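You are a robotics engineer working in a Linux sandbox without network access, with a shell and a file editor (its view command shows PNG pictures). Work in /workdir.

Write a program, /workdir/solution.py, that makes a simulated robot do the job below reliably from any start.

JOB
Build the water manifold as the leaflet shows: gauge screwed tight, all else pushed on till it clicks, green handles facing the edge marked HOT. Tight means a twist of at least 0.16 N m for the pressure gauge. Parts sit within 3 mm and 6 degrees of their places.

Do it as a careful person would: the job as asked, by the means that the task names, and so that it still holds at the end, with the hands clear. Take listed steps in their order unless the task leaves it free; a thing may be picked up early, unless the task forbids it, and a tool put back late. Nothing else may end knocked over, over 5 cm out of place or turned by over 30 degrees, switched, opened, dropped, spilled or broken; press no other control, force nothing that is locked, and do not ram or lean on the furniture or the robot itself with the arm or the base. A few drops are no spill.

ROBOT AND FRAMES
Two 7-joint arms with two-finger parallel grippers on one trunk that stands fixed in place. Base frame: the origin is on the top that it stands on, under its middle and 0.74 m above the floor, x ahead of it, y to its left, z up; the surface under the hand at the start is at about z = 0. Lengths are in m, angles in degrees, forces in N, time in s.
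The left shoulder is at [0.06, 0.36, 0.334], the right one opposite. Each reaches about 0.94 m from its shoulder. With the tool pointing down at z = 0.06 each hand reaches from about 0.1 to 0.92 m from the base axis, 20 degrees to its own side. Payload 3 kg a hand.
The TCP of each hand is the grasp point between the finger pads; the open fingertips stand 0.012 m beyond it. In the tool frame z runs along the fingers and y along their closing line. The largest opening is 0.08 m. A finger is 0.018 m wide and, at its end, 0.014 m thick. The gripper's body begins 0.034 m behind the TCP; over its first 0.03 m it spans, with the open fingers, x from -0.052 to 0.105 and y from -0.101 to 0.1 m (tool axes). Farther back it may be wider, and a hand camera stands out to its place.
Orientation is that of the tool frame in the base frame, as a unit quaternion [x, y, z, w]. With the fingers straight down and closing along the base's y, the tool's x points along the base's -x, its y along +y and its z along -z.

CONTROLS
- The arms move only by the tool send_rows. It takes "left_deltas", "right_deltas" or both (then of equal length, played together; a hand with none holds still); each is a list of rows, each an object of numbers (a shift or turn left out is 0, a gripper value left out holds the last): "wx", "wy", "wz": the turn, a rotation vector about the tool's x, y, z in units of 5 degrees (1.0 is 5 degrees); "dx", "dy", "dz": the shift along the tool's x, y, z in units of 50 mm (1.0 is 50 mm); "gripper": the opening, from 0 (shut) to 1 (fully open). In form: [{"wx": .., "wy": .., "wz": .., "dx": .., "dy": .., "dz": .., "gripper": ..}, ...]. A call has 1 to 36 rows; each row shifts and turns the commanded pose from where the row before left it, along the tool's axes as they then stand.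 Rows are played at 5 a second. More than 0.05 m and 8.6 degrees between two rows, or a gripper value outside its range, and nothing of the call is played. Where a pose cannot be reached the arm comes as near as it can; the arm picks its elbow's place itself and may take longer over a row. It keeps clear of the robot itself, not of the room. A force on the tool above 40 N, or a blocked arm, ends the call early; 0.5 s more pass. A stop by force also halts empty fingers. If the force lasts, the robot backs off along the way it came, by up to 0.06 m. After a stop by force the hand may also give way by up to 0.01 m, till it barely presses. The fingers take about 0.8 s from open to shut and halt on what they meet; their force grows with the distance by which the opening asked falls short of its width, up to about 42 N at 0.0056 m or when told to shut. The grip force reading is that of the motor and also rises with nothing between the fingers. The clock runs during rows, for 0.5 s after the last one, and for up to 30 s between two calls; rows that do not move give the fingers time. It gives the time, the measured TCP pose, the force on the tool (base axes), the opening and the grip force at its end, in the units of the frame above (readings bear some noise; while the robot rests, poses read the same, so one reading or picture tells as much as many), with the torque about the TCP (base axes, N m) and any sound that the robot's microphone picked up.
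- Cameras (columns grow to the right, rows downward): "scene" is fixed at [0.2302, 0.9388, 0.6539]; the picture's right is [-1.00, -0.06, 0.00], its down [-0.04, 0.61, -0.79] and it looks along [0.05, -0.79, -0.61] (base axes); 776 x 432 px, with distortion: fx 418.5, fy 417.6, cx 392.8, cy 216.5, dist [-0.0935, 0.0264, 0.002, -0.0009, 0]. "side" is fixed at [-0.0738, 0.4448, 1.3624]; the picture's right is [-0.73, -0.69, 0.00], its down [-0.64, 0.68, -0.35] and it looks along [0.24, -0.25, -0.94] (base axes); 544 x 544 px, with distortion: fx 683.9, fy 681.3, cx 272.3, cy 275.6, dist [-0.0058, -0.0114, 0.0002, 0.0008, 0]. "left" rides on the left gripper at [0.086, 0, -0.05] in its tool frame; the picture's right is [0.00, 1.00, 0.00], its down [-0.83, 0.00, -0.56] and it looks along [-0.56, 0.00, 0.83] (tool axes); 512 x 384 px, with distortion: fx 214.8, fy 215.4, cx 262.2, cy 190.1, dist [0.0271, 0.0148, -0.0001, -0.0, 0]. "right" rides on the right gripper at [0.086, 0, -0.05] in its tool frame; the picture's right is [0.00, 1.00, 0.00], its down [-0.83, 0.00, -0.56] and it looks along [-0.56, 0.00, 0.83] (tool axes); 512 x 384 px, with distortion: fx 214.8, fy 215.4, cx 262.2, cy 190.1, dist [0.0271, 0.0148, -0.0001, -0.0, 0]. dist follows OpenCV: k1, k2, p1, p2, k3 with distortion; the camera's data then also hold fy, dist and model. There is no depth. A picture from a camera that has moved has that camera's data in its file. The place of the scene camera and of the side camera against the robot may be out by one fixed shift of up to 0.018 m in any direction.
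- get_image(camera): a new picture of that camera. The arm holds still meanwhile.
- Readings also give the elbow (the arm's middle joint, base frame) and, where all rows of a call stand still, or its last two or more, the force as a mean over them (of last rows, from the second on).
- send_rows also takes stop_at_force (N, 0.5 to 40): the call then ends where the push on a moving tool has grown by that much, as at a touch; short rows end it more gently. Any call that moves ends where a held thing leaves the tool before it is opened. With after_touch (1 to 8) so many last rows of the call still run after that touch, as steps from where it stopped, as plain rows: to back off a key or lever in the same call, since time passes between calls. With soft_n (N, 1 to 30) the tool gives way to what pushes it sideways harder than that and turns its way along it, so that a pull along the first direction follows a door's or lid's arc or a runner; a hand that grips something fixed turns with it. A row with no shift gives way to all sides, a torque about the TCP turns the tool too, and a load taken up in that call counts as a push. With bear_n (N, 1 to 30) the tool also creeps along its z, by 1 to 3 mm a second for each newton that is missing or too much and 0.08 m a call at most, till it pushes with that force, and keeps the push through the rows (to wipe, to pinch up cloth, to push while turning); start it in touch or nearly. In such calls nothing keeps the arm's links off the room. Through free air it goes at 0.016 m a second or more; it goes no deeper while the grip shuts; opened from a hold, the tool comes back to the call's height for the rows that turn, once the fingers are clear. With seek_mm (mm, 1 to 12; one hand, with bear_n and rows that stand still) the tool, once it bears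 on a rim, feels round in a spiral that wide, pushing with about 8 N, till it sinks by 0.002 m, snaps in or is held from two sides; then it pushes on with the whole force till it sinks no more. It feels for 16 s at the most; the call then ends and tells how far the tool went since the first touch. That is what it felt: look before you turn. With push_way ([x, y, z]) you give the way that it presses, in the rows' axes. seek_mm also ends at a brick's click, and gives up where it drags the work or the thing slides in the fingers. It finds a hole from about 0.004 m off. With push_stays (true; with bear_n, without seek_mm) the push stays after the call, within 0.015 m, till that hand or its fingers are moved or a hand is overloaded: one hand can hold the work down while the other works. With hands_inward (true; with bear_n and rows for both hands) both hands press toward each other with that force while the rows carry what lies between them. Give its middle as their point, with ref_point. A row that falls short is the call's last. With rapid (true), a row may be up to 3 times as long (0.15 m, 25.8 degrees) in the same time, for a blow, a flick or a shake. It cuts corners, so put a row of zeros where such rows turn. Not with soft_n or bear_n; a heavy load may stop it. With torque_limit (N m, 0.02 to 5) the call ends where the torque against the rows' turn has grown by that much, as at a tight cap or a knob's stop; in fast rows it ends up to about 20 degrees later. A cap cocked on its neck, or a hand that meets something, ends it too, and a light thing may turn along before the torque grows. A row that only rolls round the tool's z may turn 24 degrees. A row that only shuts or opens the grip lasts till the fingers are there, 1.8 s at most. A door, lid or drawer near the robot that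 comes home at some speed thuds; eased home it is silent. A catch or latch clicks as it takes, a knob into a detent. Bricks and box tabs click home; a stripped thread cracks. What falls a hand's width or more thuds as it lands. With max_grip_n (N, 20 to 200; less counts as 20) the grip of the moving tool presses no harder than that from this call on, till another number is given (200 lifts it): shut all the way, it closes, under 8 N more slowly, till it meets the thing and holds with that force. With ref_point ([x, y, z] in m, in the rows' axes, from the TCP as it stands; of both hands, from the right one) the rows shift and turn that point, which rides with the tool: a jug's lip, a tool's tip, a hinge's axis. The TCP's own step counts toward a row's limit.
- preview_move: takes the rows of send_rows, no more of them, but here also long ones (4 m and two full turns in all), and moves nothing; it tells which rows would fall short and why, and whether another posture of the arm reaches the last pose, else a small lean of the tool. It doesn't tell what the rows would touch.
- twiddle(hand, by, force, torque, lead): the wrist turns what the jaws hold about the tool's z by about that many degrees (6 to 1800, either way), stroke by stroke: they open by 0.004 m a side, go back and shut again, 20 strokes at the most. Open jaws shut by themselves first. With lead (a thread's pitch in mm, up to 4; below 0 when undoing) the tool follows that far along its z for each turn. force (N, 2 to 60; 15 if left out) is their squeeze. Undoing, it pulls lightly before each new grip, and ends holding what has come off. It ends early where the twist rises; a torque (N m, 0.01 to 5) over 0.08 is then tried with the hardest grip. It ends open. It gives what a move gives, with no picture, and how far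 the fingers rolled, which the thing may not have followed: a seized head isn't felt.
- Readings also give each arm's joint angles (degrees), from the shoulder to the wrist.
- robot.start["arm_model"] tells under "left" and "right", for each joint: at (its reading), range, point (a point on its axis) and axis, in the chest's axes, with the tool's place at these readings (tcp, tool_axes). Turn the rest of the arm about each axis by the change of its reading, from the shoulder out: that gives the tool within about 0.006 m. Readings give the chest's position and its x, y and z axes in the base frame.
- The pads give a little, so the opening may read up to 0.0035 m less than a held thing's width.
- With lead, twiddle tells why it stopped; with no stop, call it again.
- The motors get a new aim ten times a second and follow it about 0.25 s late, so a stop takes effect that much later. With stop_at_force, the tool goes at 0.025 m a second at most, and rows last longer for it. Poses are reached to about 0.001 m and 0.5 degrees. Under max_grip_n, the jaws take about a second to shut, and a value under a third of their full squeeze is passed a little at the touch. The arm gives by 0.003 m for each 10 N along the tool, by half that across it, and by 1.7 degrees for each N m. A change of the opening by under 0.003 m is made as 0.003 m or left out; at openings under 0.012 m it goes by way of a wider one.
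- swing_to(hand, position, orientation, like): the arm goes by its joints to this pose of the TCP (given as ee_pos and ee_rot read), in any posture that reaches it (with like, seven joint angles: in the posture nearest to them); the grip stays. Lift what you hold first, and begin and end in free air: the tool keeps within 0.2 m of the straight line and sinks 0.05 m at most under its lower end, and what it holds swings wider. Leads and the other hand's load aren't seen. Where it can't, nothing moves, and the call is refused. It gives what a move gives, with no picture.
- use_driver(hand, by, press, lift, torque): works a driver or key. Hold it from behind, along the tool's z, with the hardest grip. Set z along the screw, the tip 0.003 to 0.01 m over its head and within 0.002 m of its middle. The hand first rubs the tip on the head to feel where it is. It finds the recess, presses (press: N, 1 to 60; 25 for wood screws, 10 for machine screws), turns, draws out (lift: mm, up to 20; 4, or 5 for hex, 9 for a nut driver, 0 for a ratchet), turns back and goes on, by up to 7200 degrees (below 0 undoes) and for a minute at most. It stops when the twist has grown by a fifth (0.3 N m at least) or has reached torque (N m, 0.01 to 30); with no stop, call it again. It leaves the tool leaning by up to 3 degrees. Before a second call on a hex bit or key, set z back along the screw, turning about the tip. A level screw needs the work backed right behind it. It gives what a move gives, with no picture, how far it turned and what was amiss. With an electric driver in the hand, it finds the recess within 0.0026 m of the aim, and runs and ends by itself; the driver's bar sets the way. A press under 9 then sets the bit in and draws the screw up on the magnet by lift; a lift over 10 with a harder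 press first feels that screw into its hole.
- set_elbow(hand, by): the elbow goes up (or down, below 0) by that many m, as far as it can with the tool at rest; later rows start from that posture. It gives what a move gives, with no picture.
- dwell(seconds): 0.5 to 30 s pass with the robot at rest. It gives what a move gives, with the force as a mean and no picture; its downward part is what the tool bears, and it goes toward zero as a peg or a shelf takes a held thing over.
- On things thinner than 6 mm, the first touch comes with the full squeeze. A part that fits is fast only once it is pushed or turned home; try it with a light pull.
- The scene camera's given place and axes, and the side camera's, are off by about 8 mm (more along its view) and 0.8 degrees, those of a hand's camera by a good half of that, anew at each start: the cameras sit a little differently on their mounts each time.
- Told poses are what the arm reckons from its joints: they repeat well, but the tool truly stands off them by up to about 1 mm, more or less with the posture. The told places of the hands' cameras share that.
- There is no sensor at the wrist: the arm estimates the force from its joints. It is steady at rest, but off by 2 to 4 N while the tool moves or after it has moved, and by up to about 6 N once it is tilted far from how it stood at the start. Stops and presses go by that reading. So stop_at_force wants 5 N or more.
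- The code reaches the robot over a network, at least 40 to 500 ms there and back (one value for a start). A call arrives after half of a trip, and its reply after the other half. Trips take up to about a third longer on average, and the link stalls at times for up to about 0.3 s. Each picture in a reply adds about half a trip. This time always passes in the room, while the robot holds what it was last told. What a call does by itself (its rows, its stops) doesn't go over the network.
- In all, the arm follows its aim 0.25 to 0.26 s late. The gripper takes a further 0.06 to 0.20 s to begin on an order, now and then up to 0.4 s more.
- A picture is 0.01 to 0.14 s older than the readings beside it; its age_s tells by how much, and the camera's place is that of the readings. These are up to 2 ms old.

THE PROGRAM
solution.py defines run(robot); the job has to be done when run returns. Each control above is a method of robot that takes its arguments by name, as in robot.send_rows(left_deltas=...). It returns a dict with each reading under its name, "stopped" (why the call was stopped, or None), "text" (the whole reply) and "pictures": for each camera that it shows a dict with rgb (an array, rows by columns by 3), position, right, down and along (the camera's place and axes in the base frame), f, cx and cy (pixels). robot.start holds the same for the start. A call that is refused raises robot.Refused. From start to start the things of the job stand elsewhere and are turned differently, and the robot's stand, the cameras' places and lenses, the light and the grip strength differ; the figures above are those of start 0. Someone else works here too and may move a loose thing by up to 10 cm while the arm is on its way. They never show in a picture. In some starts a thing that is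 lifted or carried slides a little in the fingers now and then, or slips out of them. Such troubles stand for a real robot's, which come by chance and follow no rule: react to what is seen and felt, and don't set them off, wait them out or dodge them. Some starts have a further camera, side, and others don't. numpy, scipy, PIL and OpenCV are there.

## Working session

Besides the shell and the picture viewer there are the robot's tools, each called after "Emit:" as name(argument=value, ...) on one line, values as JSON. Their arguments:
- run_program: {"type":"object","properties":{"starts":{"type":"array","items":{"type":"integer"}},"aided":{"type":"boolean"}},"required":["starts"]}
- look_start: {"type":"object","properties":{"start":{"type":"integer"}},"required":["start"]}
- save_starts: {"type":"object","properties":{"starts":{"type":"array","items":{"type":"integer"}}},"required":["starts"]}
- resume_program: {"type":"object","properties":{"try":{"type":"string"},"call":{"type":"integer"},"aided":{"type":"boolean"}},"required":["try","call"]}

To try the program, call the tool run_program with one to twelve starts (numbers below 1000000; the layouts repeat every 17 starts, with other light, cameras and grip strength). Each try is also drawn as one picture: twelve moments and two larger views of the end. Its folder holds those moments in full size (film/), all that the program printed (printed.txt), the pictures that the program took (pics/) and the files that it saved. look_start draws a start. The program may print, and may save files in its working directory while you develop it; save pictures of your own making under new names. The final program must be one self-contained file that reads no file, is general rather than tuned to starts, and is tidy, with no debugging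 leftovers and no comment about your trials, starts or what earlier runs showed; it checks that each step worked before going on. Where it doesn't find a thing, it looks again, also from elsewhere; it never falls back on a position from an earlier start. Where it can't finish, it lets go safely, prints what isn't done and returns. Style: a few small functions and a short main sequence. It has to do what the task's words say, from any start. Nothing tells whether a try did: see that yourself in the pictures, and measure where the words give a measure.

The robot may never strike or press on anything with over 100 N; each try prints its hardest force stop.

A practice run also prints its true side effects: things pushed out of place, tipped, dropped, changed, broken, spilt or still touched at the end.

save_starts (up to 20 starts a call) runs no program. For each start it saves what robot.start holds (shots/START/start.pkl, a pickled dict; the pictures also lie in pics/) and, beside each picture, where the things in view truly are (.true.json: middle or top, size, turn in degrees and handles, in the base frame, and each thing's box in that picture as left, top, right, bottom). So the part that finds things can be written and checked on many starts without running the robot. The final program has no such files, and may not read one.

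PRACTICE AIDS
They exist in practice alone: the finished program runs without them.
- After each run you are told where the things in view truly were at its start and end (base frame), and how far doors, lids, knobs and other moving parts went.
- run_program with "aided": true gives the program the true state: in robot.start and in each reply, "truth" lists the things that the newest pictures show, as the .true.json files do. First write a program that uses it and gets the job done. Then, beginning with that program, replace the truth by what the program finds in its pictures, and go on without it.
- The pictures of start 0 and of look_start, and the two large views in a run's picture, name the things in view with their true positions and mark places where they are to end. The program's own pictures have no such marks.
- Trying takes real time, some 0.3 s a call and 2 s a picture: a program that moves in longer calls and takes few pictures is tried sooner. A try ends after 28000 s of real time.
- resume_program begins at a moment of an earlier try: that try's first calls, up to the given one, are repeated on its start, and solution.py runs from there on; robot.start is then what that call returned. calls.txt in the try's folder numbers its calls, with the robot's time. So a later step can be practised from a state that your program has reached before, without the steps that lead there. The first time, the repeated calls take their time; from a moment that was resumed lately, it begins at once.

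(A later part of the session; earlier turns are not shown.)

```bash
cd /workdir && cat src/30_sight.py src/35_parts.py
```

```text
# ---------------------------------------------------------------- pictures

WHITE, DARK, COPPER, BRASS, GREEN, RED, BLUE, COLOURED = range(8)
FINGER_OUTLINE = [(.01, -.001, .013), (.01, .016, .013), (.011, -.001, -.01), (.011, .019, -.01),
                  (.013, .008, -.034), (.013, .032, -.034)]


def ramp(values, low, high):
    return np.clip((values - low) / (high - low), 0, 1)


def grey_of(rgb, white, widths):
    """The colour of the picture's grey parts, mostly the table, narrowed down from a first guess."""
    pixels = rgb[::4, ::4].reshape(-1, 3)
    for width in widths:
        tint = pixels / white
        off = np.ptp(tint, axis=1) / tint.mean(1)
        white = np.median(pixels[off <= max(width, np.quantile(off, 0.02))], 0)
    return white


def balanced(rgb, casts):
    """The picture scaled so that grey reads (1, 1, 1). Its colour cast is added to those of its camera so far."""
    rgb = rgb.astype(np.float32) + 1
    casts.append(unit(grey_of(rgb, np.ones(3), (0.45, 0.3, 0.2, 0.1, 0.1))))
    cast = np.median(casts, 0)
    return (rgb / cast / norm(grey_of(rgb, cast, [0.08]))).astype(np.float32)


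def colour_maps(rgb):
    """How well each pixel shows each of the colours, from 0 to 1."""
    hue, strength, light = cv2.split(cv2.cvtColor(cv2.GaussianBlur(rgb, (0, 0), 0.6), cv2.COLOR_RGB2HSV))

    def tone(middle, flat, zero, weak, strong):
        return ramp(np.abs((hue - middle + 180) % 360 - 180), zero, flat) * ramp(strength, weak, strong)

    plain = ramp(strength, 0.45, 0.2)
    return np.stack([plain * ramp(light, 1.05, 1.35), ramp(light, 1.0, 0.6) * ramp(strength, 0.6, 0.35),
                     tone(21, 4, 10, 0.35, 0.52), tone(40, 6, 12, 0.43, 0.53), tone(125, 35, 60, 0.1, 0.25),
                     tone(2, 8, 15, 0.3, 0.55), tone(222, 20, 35, 0.2, 0.45), 1 - plain], -1)


class Picture:
    """A picture of a hand camera, with the hand as it then stood."""

    def __init__(self, data, arm):
        self.arm, self.tool, self.opening = arm, arm.tool, arm.opening
        self.covers = Part(arm.load.kind, arm.tool @ arm.load.frame).solids() if arm.load else []
        self.told = pose(data["position"], np.transpose([data["right"], data["down"], data["along"]]))
        self.focal = np.array([data["f"], data.get("fy", data["f"])])
        self.middle = np.array([data["cx"], data["cy"]])
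        self.lens = np.array(data.get("dist", [0.0] * 5), float)
        self.rgb = balanced(data["rgb"], arm.casts)
        self.colours = colour_maps(self.rgb)
        self.shades = cv2.GaussianBlur(np.log(self.rgb + 0.15), (0, 0), 0.7)

    @property
    def camera(self):
        error = self.arm.mount_error
        return self.told @ pose(error[:3], Rot.from_rotvec(error[3:]).as_matrix())

    def of_load(self):
        """The same picture in the tool's frame, with the load as a thing to look at."""
        picture = copy.copy(self)
        picture.told, picture.tool, picture.covers = inverse(self.tool) @ self.told, np.eye(4), []
        return picture

    def without(self, solids):
        """The same picture with these solids covered up."""
        picture = copy.copy(self)
        picture.covers = self.covers + solids
        return picture

    def project(self, points):
        camera = self.camera
        local = (points - camera[:3, 3]) @ camera[:3, :3]
        flat = local[..., :2] / np.maximum(local[..., 2:], 1e-4)
        square = np.minimum(dot(flat, flat), 4)
        k1, k2, p1, p2, k3 = self.lens
        skew = 2 * flat * (flat @ [[p2], [p1]]) + square * [p2, p1]
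        return (flat * (1 + square * (k1 + square * (k2 + square * k3))) + skew) * self.focal + self.middle

    def rays(self, pixels):
        flat = cv2.undistortPoints(((pixels - self.middle) / self.focal)[:, None], np.eye(3), self.lens)[:, 0]
        return unit(np.c_[flat, np.ones(len(flat))] @ self.camera[:3, :3].T)

    def open_view(self):
        """1 for the pixels that neither the hand nor anything that is covered up hides, else 0."""
        mask = np.ones(self.rgb.shape[:2], np.float32)
        mask[:2] = mask[-2:] = mask[:, :2] = mask[:, -2:] = 0
        finger = np.array([(x * wide, self.opening / 2 + y, z) for x in (-1, 1) for wide, y, z in FINGER_OUTLINE])
        blocks = [placed(self.tool, finger[corners] * [1, side, 1]) for side in (-1, 1)
                  for corners in ([0, 1, 2, 3, 6, 7, 8, 9], [2, 3, 4, 5, 8, 9, 10, 11])]
        for block in blocks + [solid.corners() for solid in self.covers]:
            if (placed(inverse(self.told), block)[:, 2] < 0.01).any():
                continue
            pixels = np.clip(self.project(block), -2000, 2000)
            cv2.fillConvexPoly(mask, cv2.convexHull(pixels.astype(np.int32)), 0)
        mask[int(self.project(placed(self.tool, [0.02, 0, -0.03]))[1]):] = 0
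        return mask

    def shows(self, point, radius, slant):
        """Whether the point lies in open view, with this much round it, at most so many degrees off straight below."""
        return (angle_between(self.camera[:3, 3] - point, UP) < slant
                and self.sample(self.open_view(), grid(level(point), radius, radius / 2)).min() == 1)

    def sample(self, image, points):
        """The image's values where a grid of points (rows, columns, 3) falls."""
        pixels = self.project(points).astype(np.float32)
        return cv2.remap(image, pixels[..., 0], pixels[..., 1], cv2.INTER_LINEAR)


def grid(frame, half, spacing):
    """Points spread over the frame's x-y plane."""
    x, y = (np.arange(-round(h / spacing), round(h / spacing) + 1) * spacing for h in np.broadcast_to(half, 2))
    return frame[:3, 3] + x[:, None, None] * frame[:3, 0] + y[:, None] * frame[:3, 1]


def mean_view(pictures, image_of, points):
    """An image of each picture, laid on the grid of points and averaged over the pictures that see them."""
    seen = [p.sample(p.open_view(), points) for p in pictures]
    total = sum(p.sample(image_of(p), points) * s for p, s in zip(pictures, seen))
    return total / np.maximum(sum(seen, np.zeros(points.shape[:2], np.float32)), 1)


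def peak(values, points):
    return points[np.unravel_index(values.argmax(), values.shape)], values.max()


# ---------------------------------------------------------------- the board

# The board's frame lies under its middle; its -x points to the edge marked HOT. Ports count from 1.
BAR_X = {"hot": -0.048, "cold": 0.048}
PORT_TOP, CLAMP_Y = 0.079, 0.116
WORK_AREA = (np.array([0.36, 0.15, 0.0]), (0.34, 0.55))  # middle and half sides
TABLE_AREA = (np.array([0.36, 0.15, 0.0]), (0.45, 0.65))


def port(bar, number):
    return np.array([BAR_X[bar], 0.058 * (3.5 - number), PORT_TOP])


SPIGOTS = np.array([port(bar, n) for bar in BAR_X for n in range(1, 7) if (bar, n) != ("cold", 6)])


def find_board(pictures):
    """The board's rough frame: two copper bars, with red clamps on the hot one and blue on the cold one."""
    spacing = 0.003
    points = grid(level(WORK_AREA[0] + 0.048 * UP), WORK_AREA[1], spacing)
    marks = {COPPER: [(x, y, weight) for x, weight in ((-.048, 1), (.048, 1), (0, -1), (-.09, -.5), (.09, -.5))
                      for y in np.linspace(-.17, .17, 18)] + [(x, y, -2) for x in (-.048, .048) for y in (-.2, .2)],
             RED: [(BAR_X["hot"], y, 8) for y in (-CLAMP_Y, CLAMP_Y)],
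             BLUE: [(BAR_X["cold"], y, 8) for y in (-CLAMP_Y, CLAMP_Y)]}
    maps = {c: np.pad(ndimage.gaussian_filter(mean_view(pictures, lambda p: p.colours[..., c], points), 1), 80) for c in marks}
    found = []
    for yaw in range(-180, 180, 2):
        score = 0
        for colour, spots in marks.items():
            offsets = np.round(np.array(spots)[:, :2] @ turn(UP, yaw)[:2, :2].T / spacing).astype(int) + 80
            for (i, j), spot in zip(offsets, spots):
                score = score + spot[2] * maps[colour][i:i + points.shape[0], j:j + points.shape[1]]
        centre, best = peak(score, points)
        found.append((best, yaw, centre * FLAT))
    best, yaw, centre = max(found, key=lambda f: f[0])
    if best < 25:
        raise Trouble("the board is not in sight")
    return pose(centre, turn(UP, yaw))


def spigot_response(picture, points, spacing):
    """How well each point of a grid is the middle of a spigot's dark end."""
    radius, blur = 0.0064, max(0.0005, spacing)
    away = norm(grid(np.eye(4), radius + 3 * blur, spacing), axis=-1) - radius
    ring = away * np.exp(-0.5 * (away / blur) ** 2)
    ring = np.where(ring > 0, ring / ring[ring > 0].sum(), -ring / ring[ring < 0].sum())
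    return cv2.filter2D(picture.sample(picture.rgb @ np.float32([1, 0, -0.7]), points), -1, ring)


def spigots_seen(picture, board, slack):
    """(spigot, pixel) for each spigot in the picture, searched as one pattern first and then one by one."""
    spots = [(spigot, at) for spigot, at in zip(SPIGOTS, placed(board, SPIGOTS)) if picture.shows(at, 0.008, 55)]
    if not spots:
        return []
    offsets = grid(np.eye(4), slack + 0.009, 0.001)
    together = sum(ndimage.maximum_filter(spigot_response(picture, at + offsets, 0.001), 5) for _, at in spots)
    shift = peak(ndimage.gaussian_filter(together, 1)[9:-9, 9:-9], offsets[9:-9, 9:-9])[0]
    seen = []
    for spigot, at in spots:
        points = grid(level(at + shift), 0.013, 0.0002)
        middle, response = peak(spigot_response(picture, points, 0.0002)[42:-42, 42:-42], points[42:-42, 42:-42])
        if response > 0.06:
            seen.append((spigot, picture.project(middle)))
    return seen


def calibrate(arm, pictures, board, yaw_doubt=1.0):
    """Fits how the arm's camera sits on its mount, and the board's frame, to the spigots in the pictures."""
    def frame(values):
        arm.mount_error = values[:6]
        return board @ pose([*values[6:8], 0], turn(UP, np.degrees(values[8])))

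    def misses(values, sights, stray):
        trial = frame(values)
        pixels = np.concatenate([(p.project(placed(trial, spigots)) - seen).ravel() for p, spigots, seen in sights])
        return np.r_[stray * np.arctan(pixels / stray), values[:6] / 0.01, values[8] / yaw_doubt]

    values = np.r_[arm.mount_error, 0, 0, 0]
    for slack in (0.024, 0.012, 0.002):
        sights = [(p, spigots_seen(p, frame(values), slack)) for p in pictures]
        sights = [(p, *map(np.array, zip(*seen))) for p, seen in sights if len(seen) >= 3]
        if not sights:
            raise Trouble("the %s camera does not see the spigots" % arm.hand)
        fit = least_squares(misses, values, args=(sights, slack * 400), x_scale=1e-3)
        values = fit.x
    if len(fit.fun) < 40 or np.median(np.abs(fit.fun)) > 0.6:
        raise Trouble("the %s camera's pictures do not fit the board" % arm.hand)
    return frame(values)


# ---------------------------------------------------------------- the leaflet's stand

LEAFLET_WIDTH, LEAFLET_HEIGHT, LEAFLET_LEAN = 0.42, 0.31, 30


def crossings(a, b):
    """Points in space where the rays of like features in two pictures meet."""
    sift = cv2.SIFT_create(contrastThreshold=0.02)
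    (spots_a, marks_a), (spots_b, marks_b) = (
        sift.detectAndCompute(np.clip(p.rgb.mean(2) * 128, 0, 255).astype(np.uint8), p.open_view().astype(np.uint8))
        for p in (a, b))
    pairs = cv2.BFMatcher(crossCheck=True).match(marks_a, marks_b)
    rays_a = a.rays(np.array([spots_a[pair.queryIdx].pt for pair in pairs]))
    rays_b = b.rays(np.array([spots_b[pair.trainIdx].pt for pair in pairs]))
    across, baseline = np.cross(rays_a, rays_b), b.camera[:3, 3] - a.camera[:3, 3]
    points = a.camera[:3, 3] + rays_a * dot(np.cross(baseline, rays_b), across) / dot(across, across)
    return points[np.abs(unit(across) @ baseline) < 0.005]


def find_leaflet(row, pictures):
    """The leaning leaflet and the stand behind it, as a box: its plane from a row of pictures, its ends from all."""
    points = np.vstack([crossings(a, b) for a, b in zip(row, row[1:])])
    points = points[(points[:, 2] > 0) & (points[:, 2] < 0.28)]
    planes = []
    for yaw in np.arange(-90, 90, 0.25):
        axes = turn(UP, yaw) @ turn([0, 1, 0], LEAFLET_LEAN)
        alike = np.exp(-(np.subtract.outer(points @ axes[:, 0], points @ axes[:, 0]) / 0.003) ** 2)
        planes.append((alike.sum(1).max(), points[alike[alike.sum(1).argmax()] > 0.3], axes))
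    _, printed, axes = max(planes, key=lambda plane: plane[0])
    if len(printed) < 30:
        raise Trouble("the leaflet is not in sight")
    foot = np.median(printed @ axes, 0) @ axes.T
    foot -= axes[:, 2] * foot[2] / axes[2, 2]
    shifts, half = np.linspace(-0.4, 0.4, 401), round(LEAFLET_WIDTH / 0.004)
    sheet = mean_view(pictures, lambda p: p.shades[..., 1], grid(pose(foot + 0.06 * axes[:, 2], axes[:, [2, 1, 0]]), (0.07, 0.4), 0.002))
    lower_edge = ramp(np.abs(ndimage.gaussian_filter(sheet, 1, order=(2, 0))[:18]).max(0), 0.01, 0.03)
    sides = ramp(np.median(np.abs(ndimage.gaussian_filter(sheet, 1.5, order=(0, 1))[12:]), 0), 0, 0.02)
    covered = (np.abs(np.subtract.outer(shifts, (printed - foot) @ axes[:, 1])) < LEAFLET_WIDTH / 2).mean(1)
    fits = ndimage.uniform_filter1d(lower_edge, 2 * half) + covered + 0.1 * np.roll(sides, half) * np.roll(sides, -half)
    foot += axes[:, 1] * shifts[fits.argmax()]
    return Box(foot + axes @ [0.06, 0, LEAFLET_HEIGHT / 2], axes, (0.064, LEAFLET_WIDTH / 2 + 0.008, LEAFLET_HEIGHT / 2))


# ---------------------------------------------------------------- the parts

@dataclass(eq=False)
class Kind:
    """A kind of part. Its frame lies at its foot, with z along it and x toward the handle, if it has one."""
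    name: str
    outline: list  # from the foot's middle to the top's: (radius, height, colour of the surface that ends there)
    body: tuple  # where it is widest and is held: (radius, from height, to height, colour)
    grips: tuple  # heights at which it is taken, the securest first
    other_grips: tuple = ()  # heights at which it may also be taken where it lies
    tilts: tuple = (0, 90, 180)  # in which it can rest
    stands_at: float = 0.0  # the height of its foot in its rack
    handle: Box = None

    def __post_init__(self):
        self.radius, self.length = max(r for r, _, _ in self.outline), self.outline[-1][1]
        self.rims, self.flanks = [], []
        ends = [np.array([r, 0.0, z]) for r, z, _ in [(0, 0, None)] + self.outline]
        faces = [(b - a, np.cross([0, 1, 0], unit(b - a)), colour)
                 for a, b, (_, _, colour) in zip(ends, ends[1:], self.outline)]
        for k, (way, normal, colour) in enumerate(faces):
            if colour is None:
                continue
            for end, inward, j in ((ends[k], way, k - 1), (ends[k + 1], -way, k + 1)):
                if end[0]:
                    beyond = faces[j][1] * (faces[j][2] == colour)
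                    for spin in np.linspace(0, 360, 8 + int(end[0] / 0.0012), endpoint=False):
                        self.rims.append(np.r_[(np.array([end, [0, 1, 0], inward, normal, beyond]) @ turn(UP, spin).T).ravel(), colour])
            count = int((ends[k + 1] - ends[k])[2] / 0.005)
            self.flanks += [(*(ends[k] + t * (ends[k + 1] - ends[k]))[::2], colour) for t in (np.arange(count) + 0.5) / count]
        radius, low, high, _ = self.body
        self.core = np.array([(0, 0, z, min(z, self.length - z, next(r for r, top, _ in self.outline if top >= z)))
                              for z in np.linspace(0.005, self.length - 0.005, 8)])
        self.balls = list(self.core) + [(*(radius - 0.005) * turn(UP, spin)[:2, 0], z, 0.005)
                                        for z in (low + 0.005, high - 0.005) for spin in range(0, 360, 45)]
        if self.handle:
            self.balls += [(*(self.handle.centre + z * UP), 0.006) for z in (-0.01, 0, 0.01)]
            for normal, beyond in ((a, b) for a in SIX_WAYS for b in SIX_WAYS if a @ b == 0):
                along = np.cross(normal, beyond)
                for t in np.linspace(-0.7, 0.7, 6) if along[2] else [0]:
                    point = self.handle.centre + (normal + beyond + t * along) * self.handle.half
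                    self.rims.append(np.r_[point, along, -2 * beyond * self.handle.half, normal, beyond, GREEN])
        self.rims, self.flanks, self.balls = map(np.array, (self.rims, self.flanks, self.balls))

    def at_rest(self, tilt, yaw, height):
        """Its frame where it rests at a tilt, with the point at this height of its axis over the origin."""
        axes = turn(UP, yaw) @ turn([0, 1, 0], tilt)
        lowest = min(z * axes[2, 2] - r * np.sin(np.radians(tilt)) for r, z, _ in self.outline)
        return pose(-height * axes[:, 2] * FLAT - lowest * UP, axes)

    def edges(self, eyes):
        """For each eye (n, 3) in the part's frame, its edges: points, steps across their faces, colours, which are seen."""
        rims = np.broadcast_to(self.rims, (len(eyes),) + self.rims.shape)
        point, along, inward, normal, beyond = (rims[..., k:k + 3] for k in range(0, 15, 3))
        sight = unit(eyes[:, None] - point)
        seen = (dot(normal, sight) > 0.1) & (dot(beyond, sight) <= 0)
        across = np.cross(along, sight)
        across *= dot(across, inward) / (dot(across, across) + 1e-9)

        radius, height, colour = np.tile(self.flanks, (2, 1)).T[..., None]
        side = np.repeat([1, -1], len(self.flanks))[:, None]
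        away = norm(eyes[:, None, :2], axis=-1, keepdims=True) + 1e-9
        toward, ratio = eyes[:, None] * FLAT / away, np.minimum(radius / away, 1)
        out = ratio * toward + side * np.sqrt(1 - ratio ** 2) * np.cross(UP, toward)
        point = np.concatenate([point, radius * out + height * UP], 1)
        seen = np.concatenate([seen, ratio < 0.5], 1)[..., 0] & ~self.hides(point, eyes[:, None] - point)
        return point, np.concatenate([across, -2 * radius * out], 1), np.r_[self.rims[:, 15], colour[:, 0]].astype(int), seen

    def hides(self, points, ways):
        radius, low, high, _ = self.body
        limits = np.sort((np.array([low + 0.001, high - 0.001]) - points[..., 2:]) / (ways[..., 2:] + 1e-9), -1)
        first, last = np.maximum(limits[..., :1], 0), limits[..., 1:]
        nearest = np.clip(-dot(points[..., :2], ways[..., :2]) / dot(ways[..., :2], ways[..., :2]), first, last)
        return (first < last)[..., 0] & (norm((points + nearest * ways)[..., :2], axis=-1) < radius - 0.0015)


COLLAR = [(.008, 0, None), (.012, 0, DARK), (.013, .0035, DARK)]
GAUGE = Kind("gauge", [(.006, 0, BRASS), (.006, .0265, BRASS), (.025, .0265, DARK), (.025, .0464, DARK),
                       (.023, .0464, None), (0, .0464, WHITE)], (.025, .0265, .0464, WHITE), (0.038,),
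             tilts=(0, 54, 90, 180), stands_at=0.008)
STOP = Kind("end stop", COLLAR + [(.013, .026, BRASS), (.0095, .03, BRASS), (0, .03, BRASS)], (.013, 0, .026, BRASS),
            (0.016, 0.02))
VALVE = Kind("valve", COLLAR + [(.013, .0565, BRASS), (.012, .06, WHITE), (.008, .06, WHITE), (0, .06, COLOURED)],
             (.013, 0, .06, BRASS), (0.04, 0.048), other_grips=(0.058, 0.0625, 0.005, 0.03),
             handle=Box(np.array([.022, 0, .031]), np.eye(3), np.array([.0025, .004, .015])))
ARRESTOR = Kind("arrestor", COLLAR + [(.013, .02, BRASS), (.011, .02, BRASS), (.011, .096, COPPER),
                                      (.006, .106, COPPER), (0, .106, COPPER)], (.011, 0, .096, COPPER), (0.087,),
                other_grips=(0.07, 0.05, 0.012), tilts=(0, 91))
STUBS = BLUE_STUB, RED_STUB = tuple(
    Kind(name, [(.0064, 0, DARK), (.008, 0, colour), (.008, .1, colour), (.0064, .1, colour), (0, .1, DARK)],
         (.008, 0, .1, colour), (0.085,), other_grips=(0.015, 0.068, 0.032, 0.05), tilts=(0, 90))
    for name, colour in (("blue stub", BLUE), ("red stub", RED)))
KINDS = (GAUGE, VALVE, ARRESTOR, BLUE_STUB, RED_STUB, STOP)


@dataclass(eq=False)
class Part:
    kind: Kind
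    frame: np.ndarray

    @property
    def foot(self):
        return self.frame[:3, 3]

    @property
    def middle(self):
        return placed(self.frame, np.mean(self.kind.body[1:3]) * UP)

    @property
    def tilt(self):
        return angle_between(self.frame[:3, 2], UP)

    @property
    def on_end(self):
        return abs(self.frame[2, 2]) > 0.999

    @property
    def aslant(self):
        """Of a load: whether it lies other than flat between the pads."""
        return abs(self.frame[1, 2]) > 0.1

    def settled(self):
        """The part as it would rest on the table, if it nearly does so."""
        axis, height = self.frame[:3, 2], np.mean(self.kind.body[1:3])
        for tilt in self.kind.tilts:
            middle = placed(self.kind.at_rest(tilt, 0, height), height * UP) + self.middle * FLAT
            if 0.1 < abs(tilt - self.tilt) < 12 and norm(middle - self.middle) < 0.003:
                axes = turn(np.cross(UP, axis), tilt - self.tilt) @ self.frame[:3, :3]
                return Part(self.kind, pose(middle - height * axes[:, 2], axes))
        return self

    def in_hand(self, tool):
        """The part with its frame in the tool's. A stub's ends are alike, and the far one counts as its foot."""
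        frame = inverse(tool) @ self.frame
        if self.kind in STUBS and norm(frame[:3, 3]) < 0.4 * self.kind.length:
            frame = frame @ pose(self.kind.length * UP, turn([1, 0, 0], 180))
        return Part(self.kind, frame)

    def solids(self):
        (radius, low, _, _), handle, axes = self.kind.body, self.kind.handle, self.frame[:3, :3]
        solids = [Rod(placed(self.frame, low * UP), axes[:, 2], radius, self.kind.length - low)]
        solids += [Rod(self.foot, axes[:, 2], self.kind.outline[0][0], low)] if low else []
        return solids + ([Box(placed(self.frame, handle.centre), axes, handle.half)] if handle else [])

    def balls(self):
        return carried(self.kind.balls, self.frame[None])[0]


def likeness(kind, frames, pictures, blur=0.0, lenient=0.0):
    """How well the pictures show the kind's edges at each of the frames (n, 4, 4), from 0 to 1."""
    total, weight = np.zeros(len(frames)), np.zeros(len(frames))
    for picture in pictures:
        view = picture.open_view()
        middles = frames[:, :3, 3] + frames[:, :3, 2] * kind.length * 0.7
        inside = np.flatnonzero(picture.sample(view, middles[None])[0] > 0.5)
        if not len(inside):
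            continue
        axes, feet = frames[inside, :3, :3], frames[inside, None, :3, 3]
        eyes = ((picture.camera[:3, 3] - feet) @ axes)[:, 0]
        point, inward, colour, seen = kind.edges(eyes)
        pixel = norm(eyes[:, None] - point, axis=-1, keepdims=True) / picture.focal[0]
        width = norm(inward, axis=-1, keepdims=True) + 1e-9
        edge, step = (picture.project((point + s * inward / width * pixel) @ axes.swapaxes(1, 2) + feet) for s in (0, 1))
        near = np.maximum(1.3, blur / pixel)
        deep = np.maximum(near, np.minimum(3, width / pixel / 2))

        def across(image, reach):
            return [cv2.remap(image, (edge + s * reach * (step - edge)).astype(np.float32), None, cv2.INTER_LINEAR) for s in (1, -1)]

        seen &= np.minimum(*across(view, deep)) > 0.5
        contrast = norm(np.subtract(*across(picture.shades, near)), axis=-1)
        member, member_out = (values[:, np.arange(len(colour)), colour] for values in across(picture.colours, deep))
        fits = (lenient + (1 - lenient) * member * (1 - 0.85 * member_out)) * contrast / (contrast + 0.25)
        counts = seen * (ramp(width / pixel, -1, 3) / pixel)[..., 0]
        total[inside] += (fits * counts).sum(1)
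        weight[inside] += counts.sum(1) + 0.03 * (1 / pixel[..., 0]).sum(1)
    return total / np.maximum(weight, 1e-9)


def refine(kind, frame, pictures, pivot, spread, rounds=7):
    """The frame that fits best near the given one, and its likeness.

    It may shift (m) along and turn (degrees) about the axes of the pivot frame, by about the six values of spread.
    """
    rng = np.random.default_rng(0)
    middle, width = np.zeros(6), np.array(spread, float)
    count = 40 * np.count_nonzero(spread)
    for blur in np.geomspace(max(spread[:3]) / 2, 0.0003, rounds):
        trials = middle + width * rng.normal(size=(count, 6))
        trials[0] = middle
        best = trials[np.argsort(-likeness(kind, varied(frame, pivot, trials), pictures, blur))[:count // 8]]
        middle, width = best.mean(0), 0.35 * width + 0.7 * best.std(0)
    found = varied(frame, pivot, middle[None])
    return found[0], likeness(kind, found, pictures)[0]


def varied(frame, pivot, changes):
    moves = np.tile(np.eye(4), (len(changes), 1, 1))
    moves[:, :3, 3], moves[:, :3, :3] = changes[:, :3], Rot.from_rotvec(changes[:, 3:], degrees=True).as_matrix()
    return pivot @ moves @ inverse(pivot) @ frame


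def likely_frames(kind, tilt, pictures, points, where=True):
    """Frames of the kind resting at a tilt on each point of a grid that has its colour."""
    height = kind.length * (0.3 if tilt else 0.8)
    colour = int(min(kind.flanks, key=lambda flank: abs(flank[1] - height))[2]) if tilt else kind.body[3]
    rests = np.array([kind.at_rest(tilt, yaw, height) for yaw in (range(0, 360, 20) if tilt % 180 else [0])])
    shown = mean_view(pictures, lambda p: cv2.dilate(p.colours[..., colour], np.ones((5, 5))),
                      points + placed(rests[0], height * UP))
    spots = points[where & (shown > 0.4)]
    frames = np.tile(rests, (len(spots), 1, 1))
    frames[:, :3, 3] += np.repeat(spots, len(rests), 0)
    return frames


def turned_to_handle(kind, frame, pictures):
    """The frame, spun about its z till its x points to the middle of the green handle."""
    if not kind.handle:
        return frame
    spins = np.arange(-180, 180, 2)
    frames = varied(frame, frame, np.outer(spins, [0, 0, 0, 0, 0, 1]))
    spots = kind.handle.centre + np.outer(np.linspace(-0.014, 0.014, 8), UP)
    green = np.zeros(len(spins))
    for picture in pictures:
        eyes = ((picture.camera[:3, 3] - frame[:3, 3]) @ frames[:, :3, :3])[:, None]
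        shown = picture.sample(picture.colours[..., GREEN], spots @ frames[:, :3, :3].swapaxes(1, 2) + frame[:3, 3])
        green += ((shown - 0.1) * ~kind.hides(spots, eyes - spots)).mean(1) / (eyes ** 2).sum((1, 2))
    best = spins[ndimage.gaussian_filter1d(green, 3, mode="wrap").argmax()]
    away = (spins - best + 180) % 360 - 180
    weights = np.maximum(green - 0.3 * green.max(), 0) * (np.abs(away) < 25) + 1e-9
    return frame @ level(np.zeros(3), best + np.average(away, weights=weights))


def fitted_to(kind, frame, pictures):
    """The part that fits best near a rough frame, and its likeness. One that stands on end stays on end."""
    on_end = Part(kind, frame).on_end
    spread = np.array([.002, .002, 0, 0, 0, 0] if on_end else [.002, .002, .003, 7, 7, 0])
    for scale in (1,) if on_end else (1, 0.5):
        frame = turned_to_handle(kind, frame, pictures)
        frame, score = refine(kind, frame, pictures, pose(Part(kind, frame).middle, frame[:3, :3]), scale * spread, 5)
    return Part(kind, turned_to_handle(kind, frame, pictures)).settled(), score


def parts_seen(kind, frames, pictures, count):
    """(part, likeness) for the frames that look most like the kind and differ from each other, best first."""
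    scores = np.concatenate([[]] + [likeness(kind, frames[k:k + 500], pictures, 0.002) for k in range(0, len(frames), 500)])
    found = []
    while len(found) < count and scores.max(initial=0) > 0.1:
        frame = frames[scores.argmax()]
        found.append(fitted_to(kind, frame, pictures))
        scores[(norm(frames[:, :3, 3] - frame[:3, 3], axis=1) < 1.6 * kind.radius) & (frames[:, :3, 2] @ frame[:3, 2] > 0.85)] = 0
    return sorted(found, key=lambda pair: -pair[1])


def spotted(part, picture):
    """The part's frame and likeness in a close picture; it may have been shifted or turned a little on the table."""
    shifts = grid(np.eye(4), 0.009, 0.0015).reshape(-1, 3)
    fits = likeness(part.kind, np.array([shifted(part.frame, by) for by in shifts]), [picture], 0.001, 0.2)
    by = shifts[(fits - 4 * norm(shifts, axis=1)).argmax()]
    spin = 7 if part.kind.handle or 25 < part.tilt < 168 else 0
    return refine(part.kind, shifted(part.frame, by), [picture], level(part.middle + by), [.002, .002, 0, 0, 0, spin])


def shift_of(load, picture, swayed):
    """A load's new frame if it has slid down or swung between the fingers by more than can be misjudged, else None.

    A stub's swing shows only if it is wide, and is looked for only if the stub may have hung out of plumb.
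    """
    down, along = picture.tool[:3, :3].T @ -UP, load.frame[:3, 2]
    way = np.sign(along @ down) * along if abs(along @ down) > 0.7 else down
    may_swing = load.tilt < 168 and (load.kind is ARRESTOR or load.kind in STUBS and swayed)
    slide, swing = np.meshgrid(np.arange(-0.0035, 0.028, 0.001), np.arange(-30, 31, 1.5) if may_swing else [0.0])
    frames = np.array([pose(np.zeros(3), turn([0, 1, 0], degrees)) @ shifted(load.frame, length * way)
                       for length, degrees in zip(slide.flat, swing.flat)])
    fits = likeness(load.kind, frames, [picture.of_load()], 0.001, 0.4).reshape(slide.shape)
    doubt = 0.8 * np.abs(slide) + np.abs(swing) / 1500
    if load.kind in STUBS:
        doubt += np.where(np.abs(swing) > 10, 0.035, np.abs(swing))
    best = (ndimage.gaussian_filter(fits, 0.7) - doubt).argmax()
    note("shift", load.kind.name, slide.flat[best] * 1e3, swing.flat[best], fits.flat[best])
    return frames[best] if slide.flat[best] > 0.003 or abs(swing.flat[best]) > 3 else None
```

```bash
cd /workdir && cat src/40_arm.py src/50_bench.py
```

```text
# ---------------------------------------------------------------- moving an arm

PARKED = {"left": np.array([0.0, -35, -50, 135, -30, 70, -35]), "right": np.array([0.0, -25, 0, 130, 0, 75, 0])}
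OPEN = 0.08
GENTLE = 12  # N: moves near things end at this force
SIGHT_LINE = unit(np.array([-0.4, 0.0, 0.92]))  # in tool axes: the middle of what the fingers leave free to see
PAST_LOAD = unit(SIGHT_LINE + [[0, 0.35, 0], [0, -0.35, 0]])
LOW_AIR = Box(np.zeros(3), np.eye(3), (3, 3, 0.05))  # not travelled through, as things get moved about in it


class Arm:
    def __init__(self, robot, hand, bench):
        self.robot, self.hand, self.bench = robot, hand, bench
        self.mount_error, self.casts = np.zeros(6), []  # of its camera
        self.board = None  # the board's frame, as this arm measures it
        self.load = None  # the part in the fingers, with its frame in the tool's
        self.refused = np.zeros((0, 7))  # postures that it could not get to
        self.read(robot.start)
        self.lens_at = placed(inverse(self.tool), robot.start["pictures"][hand]["position"])

    @property
    def other(self):
        return self.bench.arms[HANDS[self.hand == "right"]]

    def read(self, reply):
        self.reply = reply
        self.tool = pose(reply[self.hand + "_ee_pos"], Rot.from_quat(reply[self.hand + "_ee_rot"]).as_matrix())
        self.aim = self.tool  # the commanded frame, from which rows count
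        self.joints = np.array(reply[self.hand + "_joint angles"], float)
        self.opening = reply[self.hand + "_width"]
        self.force = np.array(reply[self.hand + "_force"], float)
        if self.load and (self.opening < 0.006 or "left the tool" in str(reply["stopped"])):
            part, self.load = Part(self.load.kind, self.tool @ self.load.frame), None
            self.bench.slipped(part)
            raise Trouble("the %s slipped out of the %s hand" % (part.kind.name, self.hand))
        return reply

    def tool_balls(self):
        """The hand and its load, the latter also where it would be after a slide."""
        balls = hand_balls(self.opening)
        return np.vstack([balls, self.load.balls(), self.load.balls() + [0, 0, 0.015, 0]]) if self.load else balls

    def clearances(self, joints, tool_balls, solids, other_joints):
        """For each posture, the arm's room to each solid and beyond each thing that the robot itself keeps it from."""
        balls = arm_balls(self.hand, joints, tool_balls)
        far = balls[:, 20:len(LINK_BALLS) + len(PALM_BALLS) + 2 * len(FINGER_BALLS)]
        other = arm_balls(self.other.hand, other_joints, hand_balls(OPEN))[0, 1:]
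        from_refused = np.abs(joints[:, None] - self.refused).max(2).min(1, initial=360)
        return np.transpose([solid.gap(balls[:, 10:]) for solid in solids] + [
            ball_gap(far, FEET) - FOOT_ROOM, ball_gap(far, balls[:, :11]) - SELF_ROOM,
            ball_gap(balls[:, 5:], other) - ARM_ROOM, 0.002 * (from_refused - 10), 0.01 * joint_margin(joints)])

    def posture_for(self, frames, tool_balls, solids, room=0.002, near=None):
        """The best posture at the first tool frame from which the arm can follow all of them, and its cost."""
        track = np.stack([postures(self.hand, f[:3, 3], f[:3, :3]) for f in frames], 1)
        margin = joint_margin(track).min(1)
        usable = (margin > 3) & (np.abs(np.diff(track, axis=1)).max((1, 2), initial=0) < 25)
        track, margin = track[usable], margin[usable]
        first = track[:, 0]
        cost = 0.15 * np.maximum(15 - margin, 0) + np.abs(first) @ [.004, 0, .008, 0, .008, 0, .004]
        cost += 0.02 * np.maximum(15 - first[:, 5], 0)
        if near is not None:
            cost += 0.003 * np.abs(first - near).sum(1)
        for k in np.argsort(cost)[:24:3]:
            if self.clearances(track[k], tool_balls, solids, PARKED[self.other.hand]).min() > room:
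                return first[k], cost[k]
        return None, np.inf

    def raised(self, joints, height):
        """The nearest posture with the tool straight above where it is in this one."""
        frame = link_frames(self.hand, joints)[0, 7]
        choice = postures(self.hand, frame[:3, 3] * FLAT + height * UP, frame[:3, :3])
        away = np.where(joint_margin(choice) > 3, np.abs(choice - joints).sum(1), np.inf)
        return choice[away.argmin()] if away.min() < np.inf and height > frame[2, 3] else joints

    def route(self, goal):
        """Postures that lead to the goal by straight, free joint moves, as low and direct as may be."""
        solids, balls = self.bench.solids() + [LOW_AIR], self.tool_balls()
        ends = np.array([self.joints, goal])
        at_ends = self.clearances(ends, balls, solids, self.other.joints)
        at_ends = np.minimum(at_ends, np.clip(at_ends.min(1, keepdims=True), 0.008, 0.02))

        def free(a, b):
            steps = np.linspace(a, b, int(np.abs(b - a).max() / 2) + 2)
            away = np.abs(steps[:, None] - ends).max(2, keepdims=True)
            need = np.minimum(0.02, (at_ends - 0.002 + 0.001 * np.maximum(away - 2, 0)).min(1))
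            return all((self.clearances(steps[k::4], balls, solids, self.other.joints) >= need[k::4]).all()
                       for k in range(min(4, len(steps))))

        top = link_frames(self.hand, ends)[:, 7, 2, 3].max()
        for path in itertools.chain([list(ends)], ([ends[0], *(self.raised(end, top + extra) for end in ends), ends[1]]
                                             for extra in (0, 0.03, 0.06, 0.1, 0.15))):
            if all(map(free, path, path[1:])):
                return shortened(path, free)
        return shortened(tree_path(ends, free, np.random.default_rng(int(self.reply["time_s"] * 10))), free)

    def swing(self, joints, halvings=2):
        """One straight joint move, made in halves where the robot refuses it. False if it refuses those too."""
        frame = link_frames(self.hand, joints)[0, 7]
        try:
            self.read(self.robot.swing_to(hand=self.hand, position=frame[:3, 3].tolist(), like=joints.tolist(),
                                          orientation=Rot.from_matrix(frame[:3, :3]).as_quat().tolist()))
        except self.robot.Refused:
            note("REF", self.hand, self.joints.round().tolist(), joints.round().tolist())
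            if not halvings:
                self.refused = np.vstack([self.refused, joints])
            return halvings and self.swing((self.joints + joints) / 2, halvings - 1) and self.swing(joints, halvings - 1)
        note_off(self, joints)
        if self.reply["stopped"]:
            raise Trouble("the %s arm was stopped on its way" % self.hand)
        self.aim = frame
        return True

    def travel(self, goal):
        """Goes to a posture in short moves, with the other arm out of the way; shorter and slower ones with a load."""
        if np.abs(goal - self.joints).max() < 0.5:
            return
        if np.abs(self.other.joints - PARKED[self.other.hand]).max() > 10 and goal is not PARKED[self.hand]:
            self.other.travel(PARKED[self.other.hand])
        for _ in range(4):
            path, stops = self.route(goal), []
            for a, b in zip(path, path[1:]):
                way = norm(np.diff(link_frames(self.hand, np.linspace(a, b, 9))[:, 7, :3, 3], axis=0), axis=1).sum()
                count = max(np.abs(b - a).max() / 70, way / (0.08 if self.load else 0.25))
                stops += list(np.linspace(a, b, int(count) + 2)[1:])
            if not path:
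                break
            if all(map(self.swing, stops)):
                return
        self.refused = np.vstack([self.refused, goal])
        raise NoWay("there is no way for the %s arm" % self.hand)

    def send(self, rows, **options):
        return self.read(self.robot.send_rows(**{self.hand + "_deltas": rows}, **options))

    def line(self, frame, step=0.03, **options):
        """Leads the tool straight to the frame, in rows of at most this length."""
        axes, way = self.aim[:3, :3], frame[:3, 3] - self.aim[:3, 3]
        spin = Rot.from_matrix(axes.T @ frame[:3, :3]).as_rotvec(degrees=True)
        count = int(min(30, np.ceil(max(norm(way) / step, norm(spin) / 7, 1))))
        rows = []
        for _ in range(count):
            values = np.r_[axes.T @ way / count / 0.05, spin / count / 5]
            rows.append(dict(zip(("dx", "dy", "dz", "wx", "wy", "wz"), values.tolist())))
            axes = axes @ Rot.from_rotvec(spin / count, degrees=True).as_matrix()
        if not self.send(rows, **options)["stopped"]:
            self.aim = frame
        return self.reply

    def ease_to(self, frame):
        if self.line(frame, stop_at_force=GENTLE)["stopped"] or norm(self.tool[:3, 3] - frame[:3, 3]) > 0.004:
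            self.bench.tried.append(frame)
            raise Trouble("the %s hand met something" % self.hand)

    def rise(self, height):
        self.line(shifted(self.aim, height * UP), stop_at_force=2 * GENTLE)

    def set_opening(self, opening):
        aim = self.aim
        self.send([{"gripper": float(np.clip(opening / OPEN, 0, 1))}])
        self.aim = aim

    def look(self):
        return Picture(self.robot.get_image(camera=self.hand)["pictures"][self.hand], self)

    def viewpoint(self, point, distance, attitudes):
        """A posture for a picture of the point: in the first attitude (yaw, lean) that is easy, else the least hard."""
        options = [(7, None)]
        sights = PAST_LOAD if self.load else [SIGHT_LINE]
        for farther, (yaw, lean), sight in itertools.product((0, 0.07, 0.14), attitudes, sights):
            axes = attitude(yaw * MIRROR[self.hand], lean)
            frame = pose(point - axes @ (self.lens_at + (distance + farther) * sight), axes)
            joints, cost = self.posture_for([frame], self.tool_balls(), self.bench.solids() + [LOW_AIR], room=0.015)
            if cost < 2.6:
                return joints
            options.append((cost + 10 * farther, joints))
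        return min(options, key=lambda option: option[0])[1]

    def look_at(self, point, distance, attitudes):
        """A list of one picture of the point, or of none if the arm cannot get there."""
        joints = self.viewpoint(point, distance, attitudes)
        if joints is not None:
            with suppress(NoWay):
                self.travel(joints)
                return [self.look()]
        return []


def tree_path(ends, free, rng):
    """A free path between two postures, found by growing a tree from each toward the other. Empty if none is."""
    trees = [[ends[0]]], [[ends[1]]]
    for attempt in range(2000):
        side = attempt % 2
        aim = ends[0] + rng.uniform(-0.2, 1.2) * (ends[1] - ends[0]) + rng.normal(0, rng.uniform(10, 50), 7)
        aim = np.clip(aim, JOINT_RANGE[:, 0] + 4, JOINT_RANGE[:, 1] - 4)
        branch = min(trees[side], key=lambda b: norm(b[-1] - aim))
        node = branch[-1] + (aim - branch[-1]) * min(1, 45 / norm(aim - branch[-1]))
        if free(branch[-1], node):
            trees[side].append(branch + [node])
            facing = min(trees[1 - side], key=lambda b: norm(b[-1] - node))
            if free(node, facing[-1]):
                note("TREE", attempt)
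                return (branch + [node] + facing[::-1])[::1 - 2 * side]
    return []


def shortened(path, free):
    short, k = path[:1], 0
    while k < len(path) - 1:
        k = next(j for j in range(len(path) - 1, k, -1) if j == k + 1 or free(path[k], path[j]))
        short.append(path[k])
    return short


# ---------------------------------------------------------------- the bench

@dataclass(eq=False)
class Place:
    """Where a part belongs: on which port, at what height its foot meets it, and how much deeper it is home."""
    kind: Kind
    bar: str
    number: int
    mouth: float = PORT_TOP
    depth: float = 0.019
    part: Part = None  # what has been put on
    fast: bool = False  # it has clicked, or is tight
    tries: int = 0
    done: bool = False

    def __str__(self):
        return "%s on %s port %d" % (self.kind.name, self.bar, self.number)

    def frame(self, board):
        return board @ level(port(self.bar, self.number) * FLAT + (self.mouth - self.depth) * UP, 180)


def leaflet_steps():
    valves = {"cold": (2, 3, 4), "hot": (2, 4, 5)}
    return [[Place(GAUGE, "cold", 6, depth=0.01)],
            [Place(STOP, "cold", 5), Place(STOP, "hot", 3), Place(STOP, "hot", 6)],
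            *([Place(VALVE, bar, n) for n in valves[bar]] for bar in ("cold", "hot")),
            [Place(ARRESTOR, "cold", 1), Place(ARRESTOR, "hot", 1)],
            *([Place(kind, bar, n, mouth=0.12) for n in valves[bar]]
              for kind, bar in ((BLUE_STUB, "cold"), (RED_STUB, "hot")))]


FROM_ABOVE = [(0, 30), (0, 15), (30, 30), (-30, 30), (90, 30), (0, 0), (-90, 30), (180, 15)]
FROM_THREE_SIDES = [[(yaw + more, lean) for lean in (0, 15, -20, 35) for more in (0, 30, -30, 60, -60)] for yaw in (0, 110, -110)]
LEANS_IN_HOLE = np.array([(0, 0, 0, x, y, 0) for x in range(-18, 19, 3) for y in range(-18, 19, 3)])
SURE, LIKELY, ABSENT = 0.29, 0.2, 0.12  # likenesses
UNSEEN = (Box(np.array([0.62, 0.15, 0.0]), np.eye(3), (0.32, 0.45, 0.27)),  # kept clear of till the table is surveyed
          Box(np.array([0.4, 0.15, 0.0]), np.eye(3), (0.27, 0.5, 0.11)))


class Bench:
    """What is known of the things on the table."""

    def __init__(self, robot):
        self.arms = {hand: Arm(robot, hand, self) for hand in HANDS}
        self.steps = leaflet_steps()
        self.places = [place for places in self.steps for place in places]
        self.fixtures, self.racks, self.holes, self.loose = [], [], [], []
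        self.unseen = list(UNSEEN)
        self.tried = []  # tool frames that have not led to the goal
        self.lost_at = None  # where a part was last known to be
        self.searched = False  # whether all that is missing has been searched for
        self.asides = itertools.cycle(np.array([(0, 0, 0), (0.03, 0.04, 0), (-0.03, -0.04, 0)]))  # to vary the views

    @property
    def board(self):
        return self.arms["right"].board

    @property
    def parts(self):
        return self.loose + [place.part for place in self.places if place.part]

    def things(self, but=None):
        """The solids that stand on the table, racks aside."""
        return TRUNK + PEDESTALS + self.fixtures + [solid for part in self.parts if part is not but for solid in part.solids()]

    def solids(self, but=None):
        return [TABLE] + WORKSPACE_SIDES + self.unseen + self.racks + self.things(but)

    def missing(self, kind):
        known = self.parts + [arm.load for arm in self.arms.values() if arm.load]
        return sum(place.kind is kind for place in self.places) - sum(part.kind is kind for part in known)

    def in_the_open(self, points, but=None):
        """Which points of the table, near the board, leave a hand room to work."""
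        x, y, _ = np.moveaxis(placed(inverse(self.board), points), -1, 0)
        return ((np.abs(x - 0.015) < 0.185) & (np.abs(y) < 0.42) & (room_over(points, PEDESTALS) > 0.16)
                & (room_over(points, TRUNK) > 0.1) & (room_over(points, self.racks + self.things(but), (0.01, 0.1, 0.2)) > 0.045))

    def survey(self):
        """Finds the leaflet and the board from high above, then the cameras' mounts and the parts from closer by."""
        right, aside, self.unseen, self.loose = self.arms["right"], next(self.asides), list(UNSEEN), []
        high = [p for y in (-0.05, 0.1, 0.25) for p in right.look_at([0.36, y, 0] + aside, 0.41, [(0, 15), (0, 25)])]
        board = calibrate(right, high, find_board(high))
        self.unseen[0] = find_leaflet(high, high)
        pictures = []
        for arm in self.arms.values():
            near = placed(board, [0, 0, PORT_TOP]) - [0, 0.05 * MIRROR[arm.hand], 0] + aside / 2
            views = [p for distance, attitudes in (
                (0.2, [(0, 30), (0, 15)]), (0.17, [(90, 30), (90, 15), (60, 15)]), (0.2, [(170, 15), (150, 0)]),
                (0.17, [(-60, 15), (-60, 0), (-40, 15)])) for p in arm.look_at(near, distance, attitudes)]
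            arm.board = board = calibrate(arm, views + high, board) if arm is right else calibrate(arm, views, board, 0.002)
            pictures += views + self.look_round(arm)
        self.fixtures = board_solids(self.board) + [find_leaflet(high, high + pictures)]
        for kind in KINDS:
            frames = likely_frames(kind, 0, pictures, grid(level(WORK_AREA[0] + kind.stands_at * UP), WORK_AREA[1], 0.003))
            found = parts_seen(kind, self.possible(kind, frames), pictures, 9)
            self.loose += [part for part, score in found[:self.missing(kind)] if score > SURE]
        self.holes = [Part(part.kind, part.frame) for part in self.loose if part.kind not in (VALVE, STOP)]
        self.racks = [Box(hole.foot * FLAT, self.board[:3, :3], (0.028, 0.028, 0.02)) for hole in self.holes]
        self.unseen = []
        for part in self.loose:
            if part.kind.handle and not any(picture.shows(part.middle, 0.02, 30) for picture in pictures):
                pictures += self.views_of(part.middle, 0.2, [FROM_ABOVE])
                part.frame = fitted_to(part.kind, part.frame, pictures)[0].frame

    def look_round(self, arm):
        """Pictures of the table round the board's end on the arm's side."""
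        side = -MIRROR[arm.hand] * np.sign(arm.board[1, 1])
        aims = placed(arm.board, [(0.085, 0.28 * side, 0.05), (-0.115, 0.28 * side, 0.05), (-0.015, 0.37 * side, 0.05)])
        return [p for aim in aims for p in arm.look_at(aim, 0.23, FROM_ABOVE)]

    def views_of(self, point, distance, sides):
        """Pictures of a point from each side that can be reached, by the arm that is at work or else the nearer."""
        views = []
        for arm in sorted(self.arms.values(), key=lambda a: norm(a.tool[:3, 3] - point) + norm(FOOT[a.hand] - point) / 2):
            if len(views) < min(2, len(sides)) and not arm.other.load:
                views += [p for side in sides for p in arm.look_at(point, distance, side)]
        return views

    def possible(self, kind, frames):
        """Those of the frames at which a part would not stick in something else."""
        return frames[room_gap(carried(kind.core, frames), self.things()) > -0.009]

    def find(self, kind, pictures, middle, half):
        """(part, likeness) of what looks like the kind in an area, however it rests on the table or on other things."""
        board, *bars, leaflet = self.fixtures
        known = bars + [Box(leaflet.centre + 0.04 * leaflet.axes[:, 2], leaflet.axes, leaflet.half)]
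        parts = [solid for part in self.parts for solid in part.solids()]
        unknown = [p.without(known + parts) for p in pictures]
        points = grid(level(middle * FLAT), half, 0.003)
        seen_twice = sum(p.sample(p.open_view(), points + 0.03 * UP) * (norm(points - p.camera[:3, 3], axis=-1) < 0.42)
                         for p in pictures) > min(len(pictures), 2) - 0.5
        frames = [likely_frames(kind, tilt, unknown, points, seen_twice) for tilt in kind.tilts]
        frames += [varied(hole.frame, level(hole.foot + 0.012 * UP), LEANS_IN_HOLE) for hole in self.holes
                   if hole.kind is kind and (np.abs(hole.foot - middle)[:2] < half).all()]
        for height, tilt in itertools.product((0.005, 0.019, 0.04, 0.06), {*kind.tilts, 30, 47, 65, 80, 100, 115}):
            raised = likely_frames(kind, tilt, unknown, points + height * UP, seen_twice)
            frames.append(raised[np.abs(room_gap(carried(kind.core, raised), self.racks + [board] + bars + parts)) < 0.004])
        frames = self.possible(kind, np.vstack([some[::len(some) // 4000 + 1] for some in frames]))
        note("frames", kind.name, len(frames))
        return [(part, score) for part, score in parts_seen(kind, frames, pictures, 6)
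                if len(self.possible(kind, part.frame[None]))]

    def slipped(self, part):
        """Notes where a part left the fingers. Right over a free place of its kind, it may have landed on the port."""
        self.miss(part)
        for place in self.places:
            frame = place.frame(self.board)
            if place.kind is part.kind and not place.part and norm((frame[:3, 3] - part.foot) * FLAT) < 0.006:
                place.part = Part(part.kind, frame)

    def forget(self, part):
        self.loose = [other for other in self.loose if other is not part]
        for place in self.places:
            if place.part is part:
                place.part = None

    def miss(self, part):
        self.forget(part)
        self.lost_at, self.searched = part.middle * FLAT, False

    def lose(self, part):
        self.miss(part)
        raise Trouble("the %s is not where it was" % part.kind.name)

    def gone(self, part, pictures):
        """Whether the pictures show the part's place without the part."""
        top, others = placed(part.frame, 0.9 * part.kind.length * UP), self.things(but=part)
        clear = [p for p in pictures if p.shows(top, 0.02, 45) and p.shows(part.middle, 0.02, 45)
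                 and room_over(np.linspace(part.middle, p.camera[:3, 3], 30), others, [0]).min() > 0.005]
        return bool(clear) and likeness(part.kind, part.frame[None], clear, 0.0015)[0] < ABSENT

    def overviews(self):
        """Sets of pictures of one stretch of the table after another, first of where something was lost."""
        aside = next(self.asides)
        if self.lost_at is not None:
            yield self.views_of(self.lost_at + aside / 3, 0.24, FROM_THREE_SIDES)
        for arm in sorted(self.arms.values(), key=lambda a: norm(a.tool[:3, 3] - self.board[:3, 3])):
            yield self.look_round(arm)
        for x, y in ((0, -.1), (0, .1), (-.2, 0), (.25, -.35), (0, -.55), (-.25, -.35), (.25, .35), (0, .5), (-.25, .38), (.4, 0)):
            yield self.views_of(placed(self.board, [x, y, 0]) + aside, 0.3, FROM_THREE_SIDES)

    def search(self):
        """Finds every part that is missing, taking a close look at each thing that may be one."""
        for pictures in self.overviews():
            self.loose = [part for part in self.loose if not self.gone(part, pictures)]
            for kind in KINDS:
                while self.missing(kind) and self.confirm(self.find(kind, pictures, *TABLE_AREA)):
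                    pass
            if not any(map(self.missing, KINDS)):
                return
        self.searched = True
        raise Trouble("one %s is nowhere to be seen" % next(filter(self.missing, KINDS)).name)

    def confirm(self, candidates):
        """Looks closely at the likeliest candidates in turn, and notes the first part that is really there."""
        seen = []
        for rough, score in candidates:
            note("rough", rough.kind.name, score, rough.middle, rough.tilt)
            if score < LIKELY or len(seen) == 2 or any(norm(rough.middle - spot) < 0.04 for spot in seen):
                continue
            seen.append(rough.middle)
            views = self.views_of(rough.middle, 0.15, FROM_THREE_SIDES)
            found = self.find(rough.kind, views, rough.middle, 0.05) if len(views) > 1 else [(rough, score)]
            note_found(found)
            if found and found[0][1] > (SURE + LIKELY) / 2:
                self.loose.append(found[0][0])
                return True
        return False


def board_solids(board):
    solids = [Box(board[:3, 3], board[:3, :3], (0.11, 0.2, 0.018))]
    for bar, x in BAR_X.items():
        solids.append(Box(placed(board, [x, 0, 0.037]), board[:3, :3], (0.016, 0.18, 0.02)))
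        solids += [Rod(placed(board, port(bar, n) * FLAT), UP, 0.0095, PORT_TOP) for n in range(1, 7)]
    return solids
```

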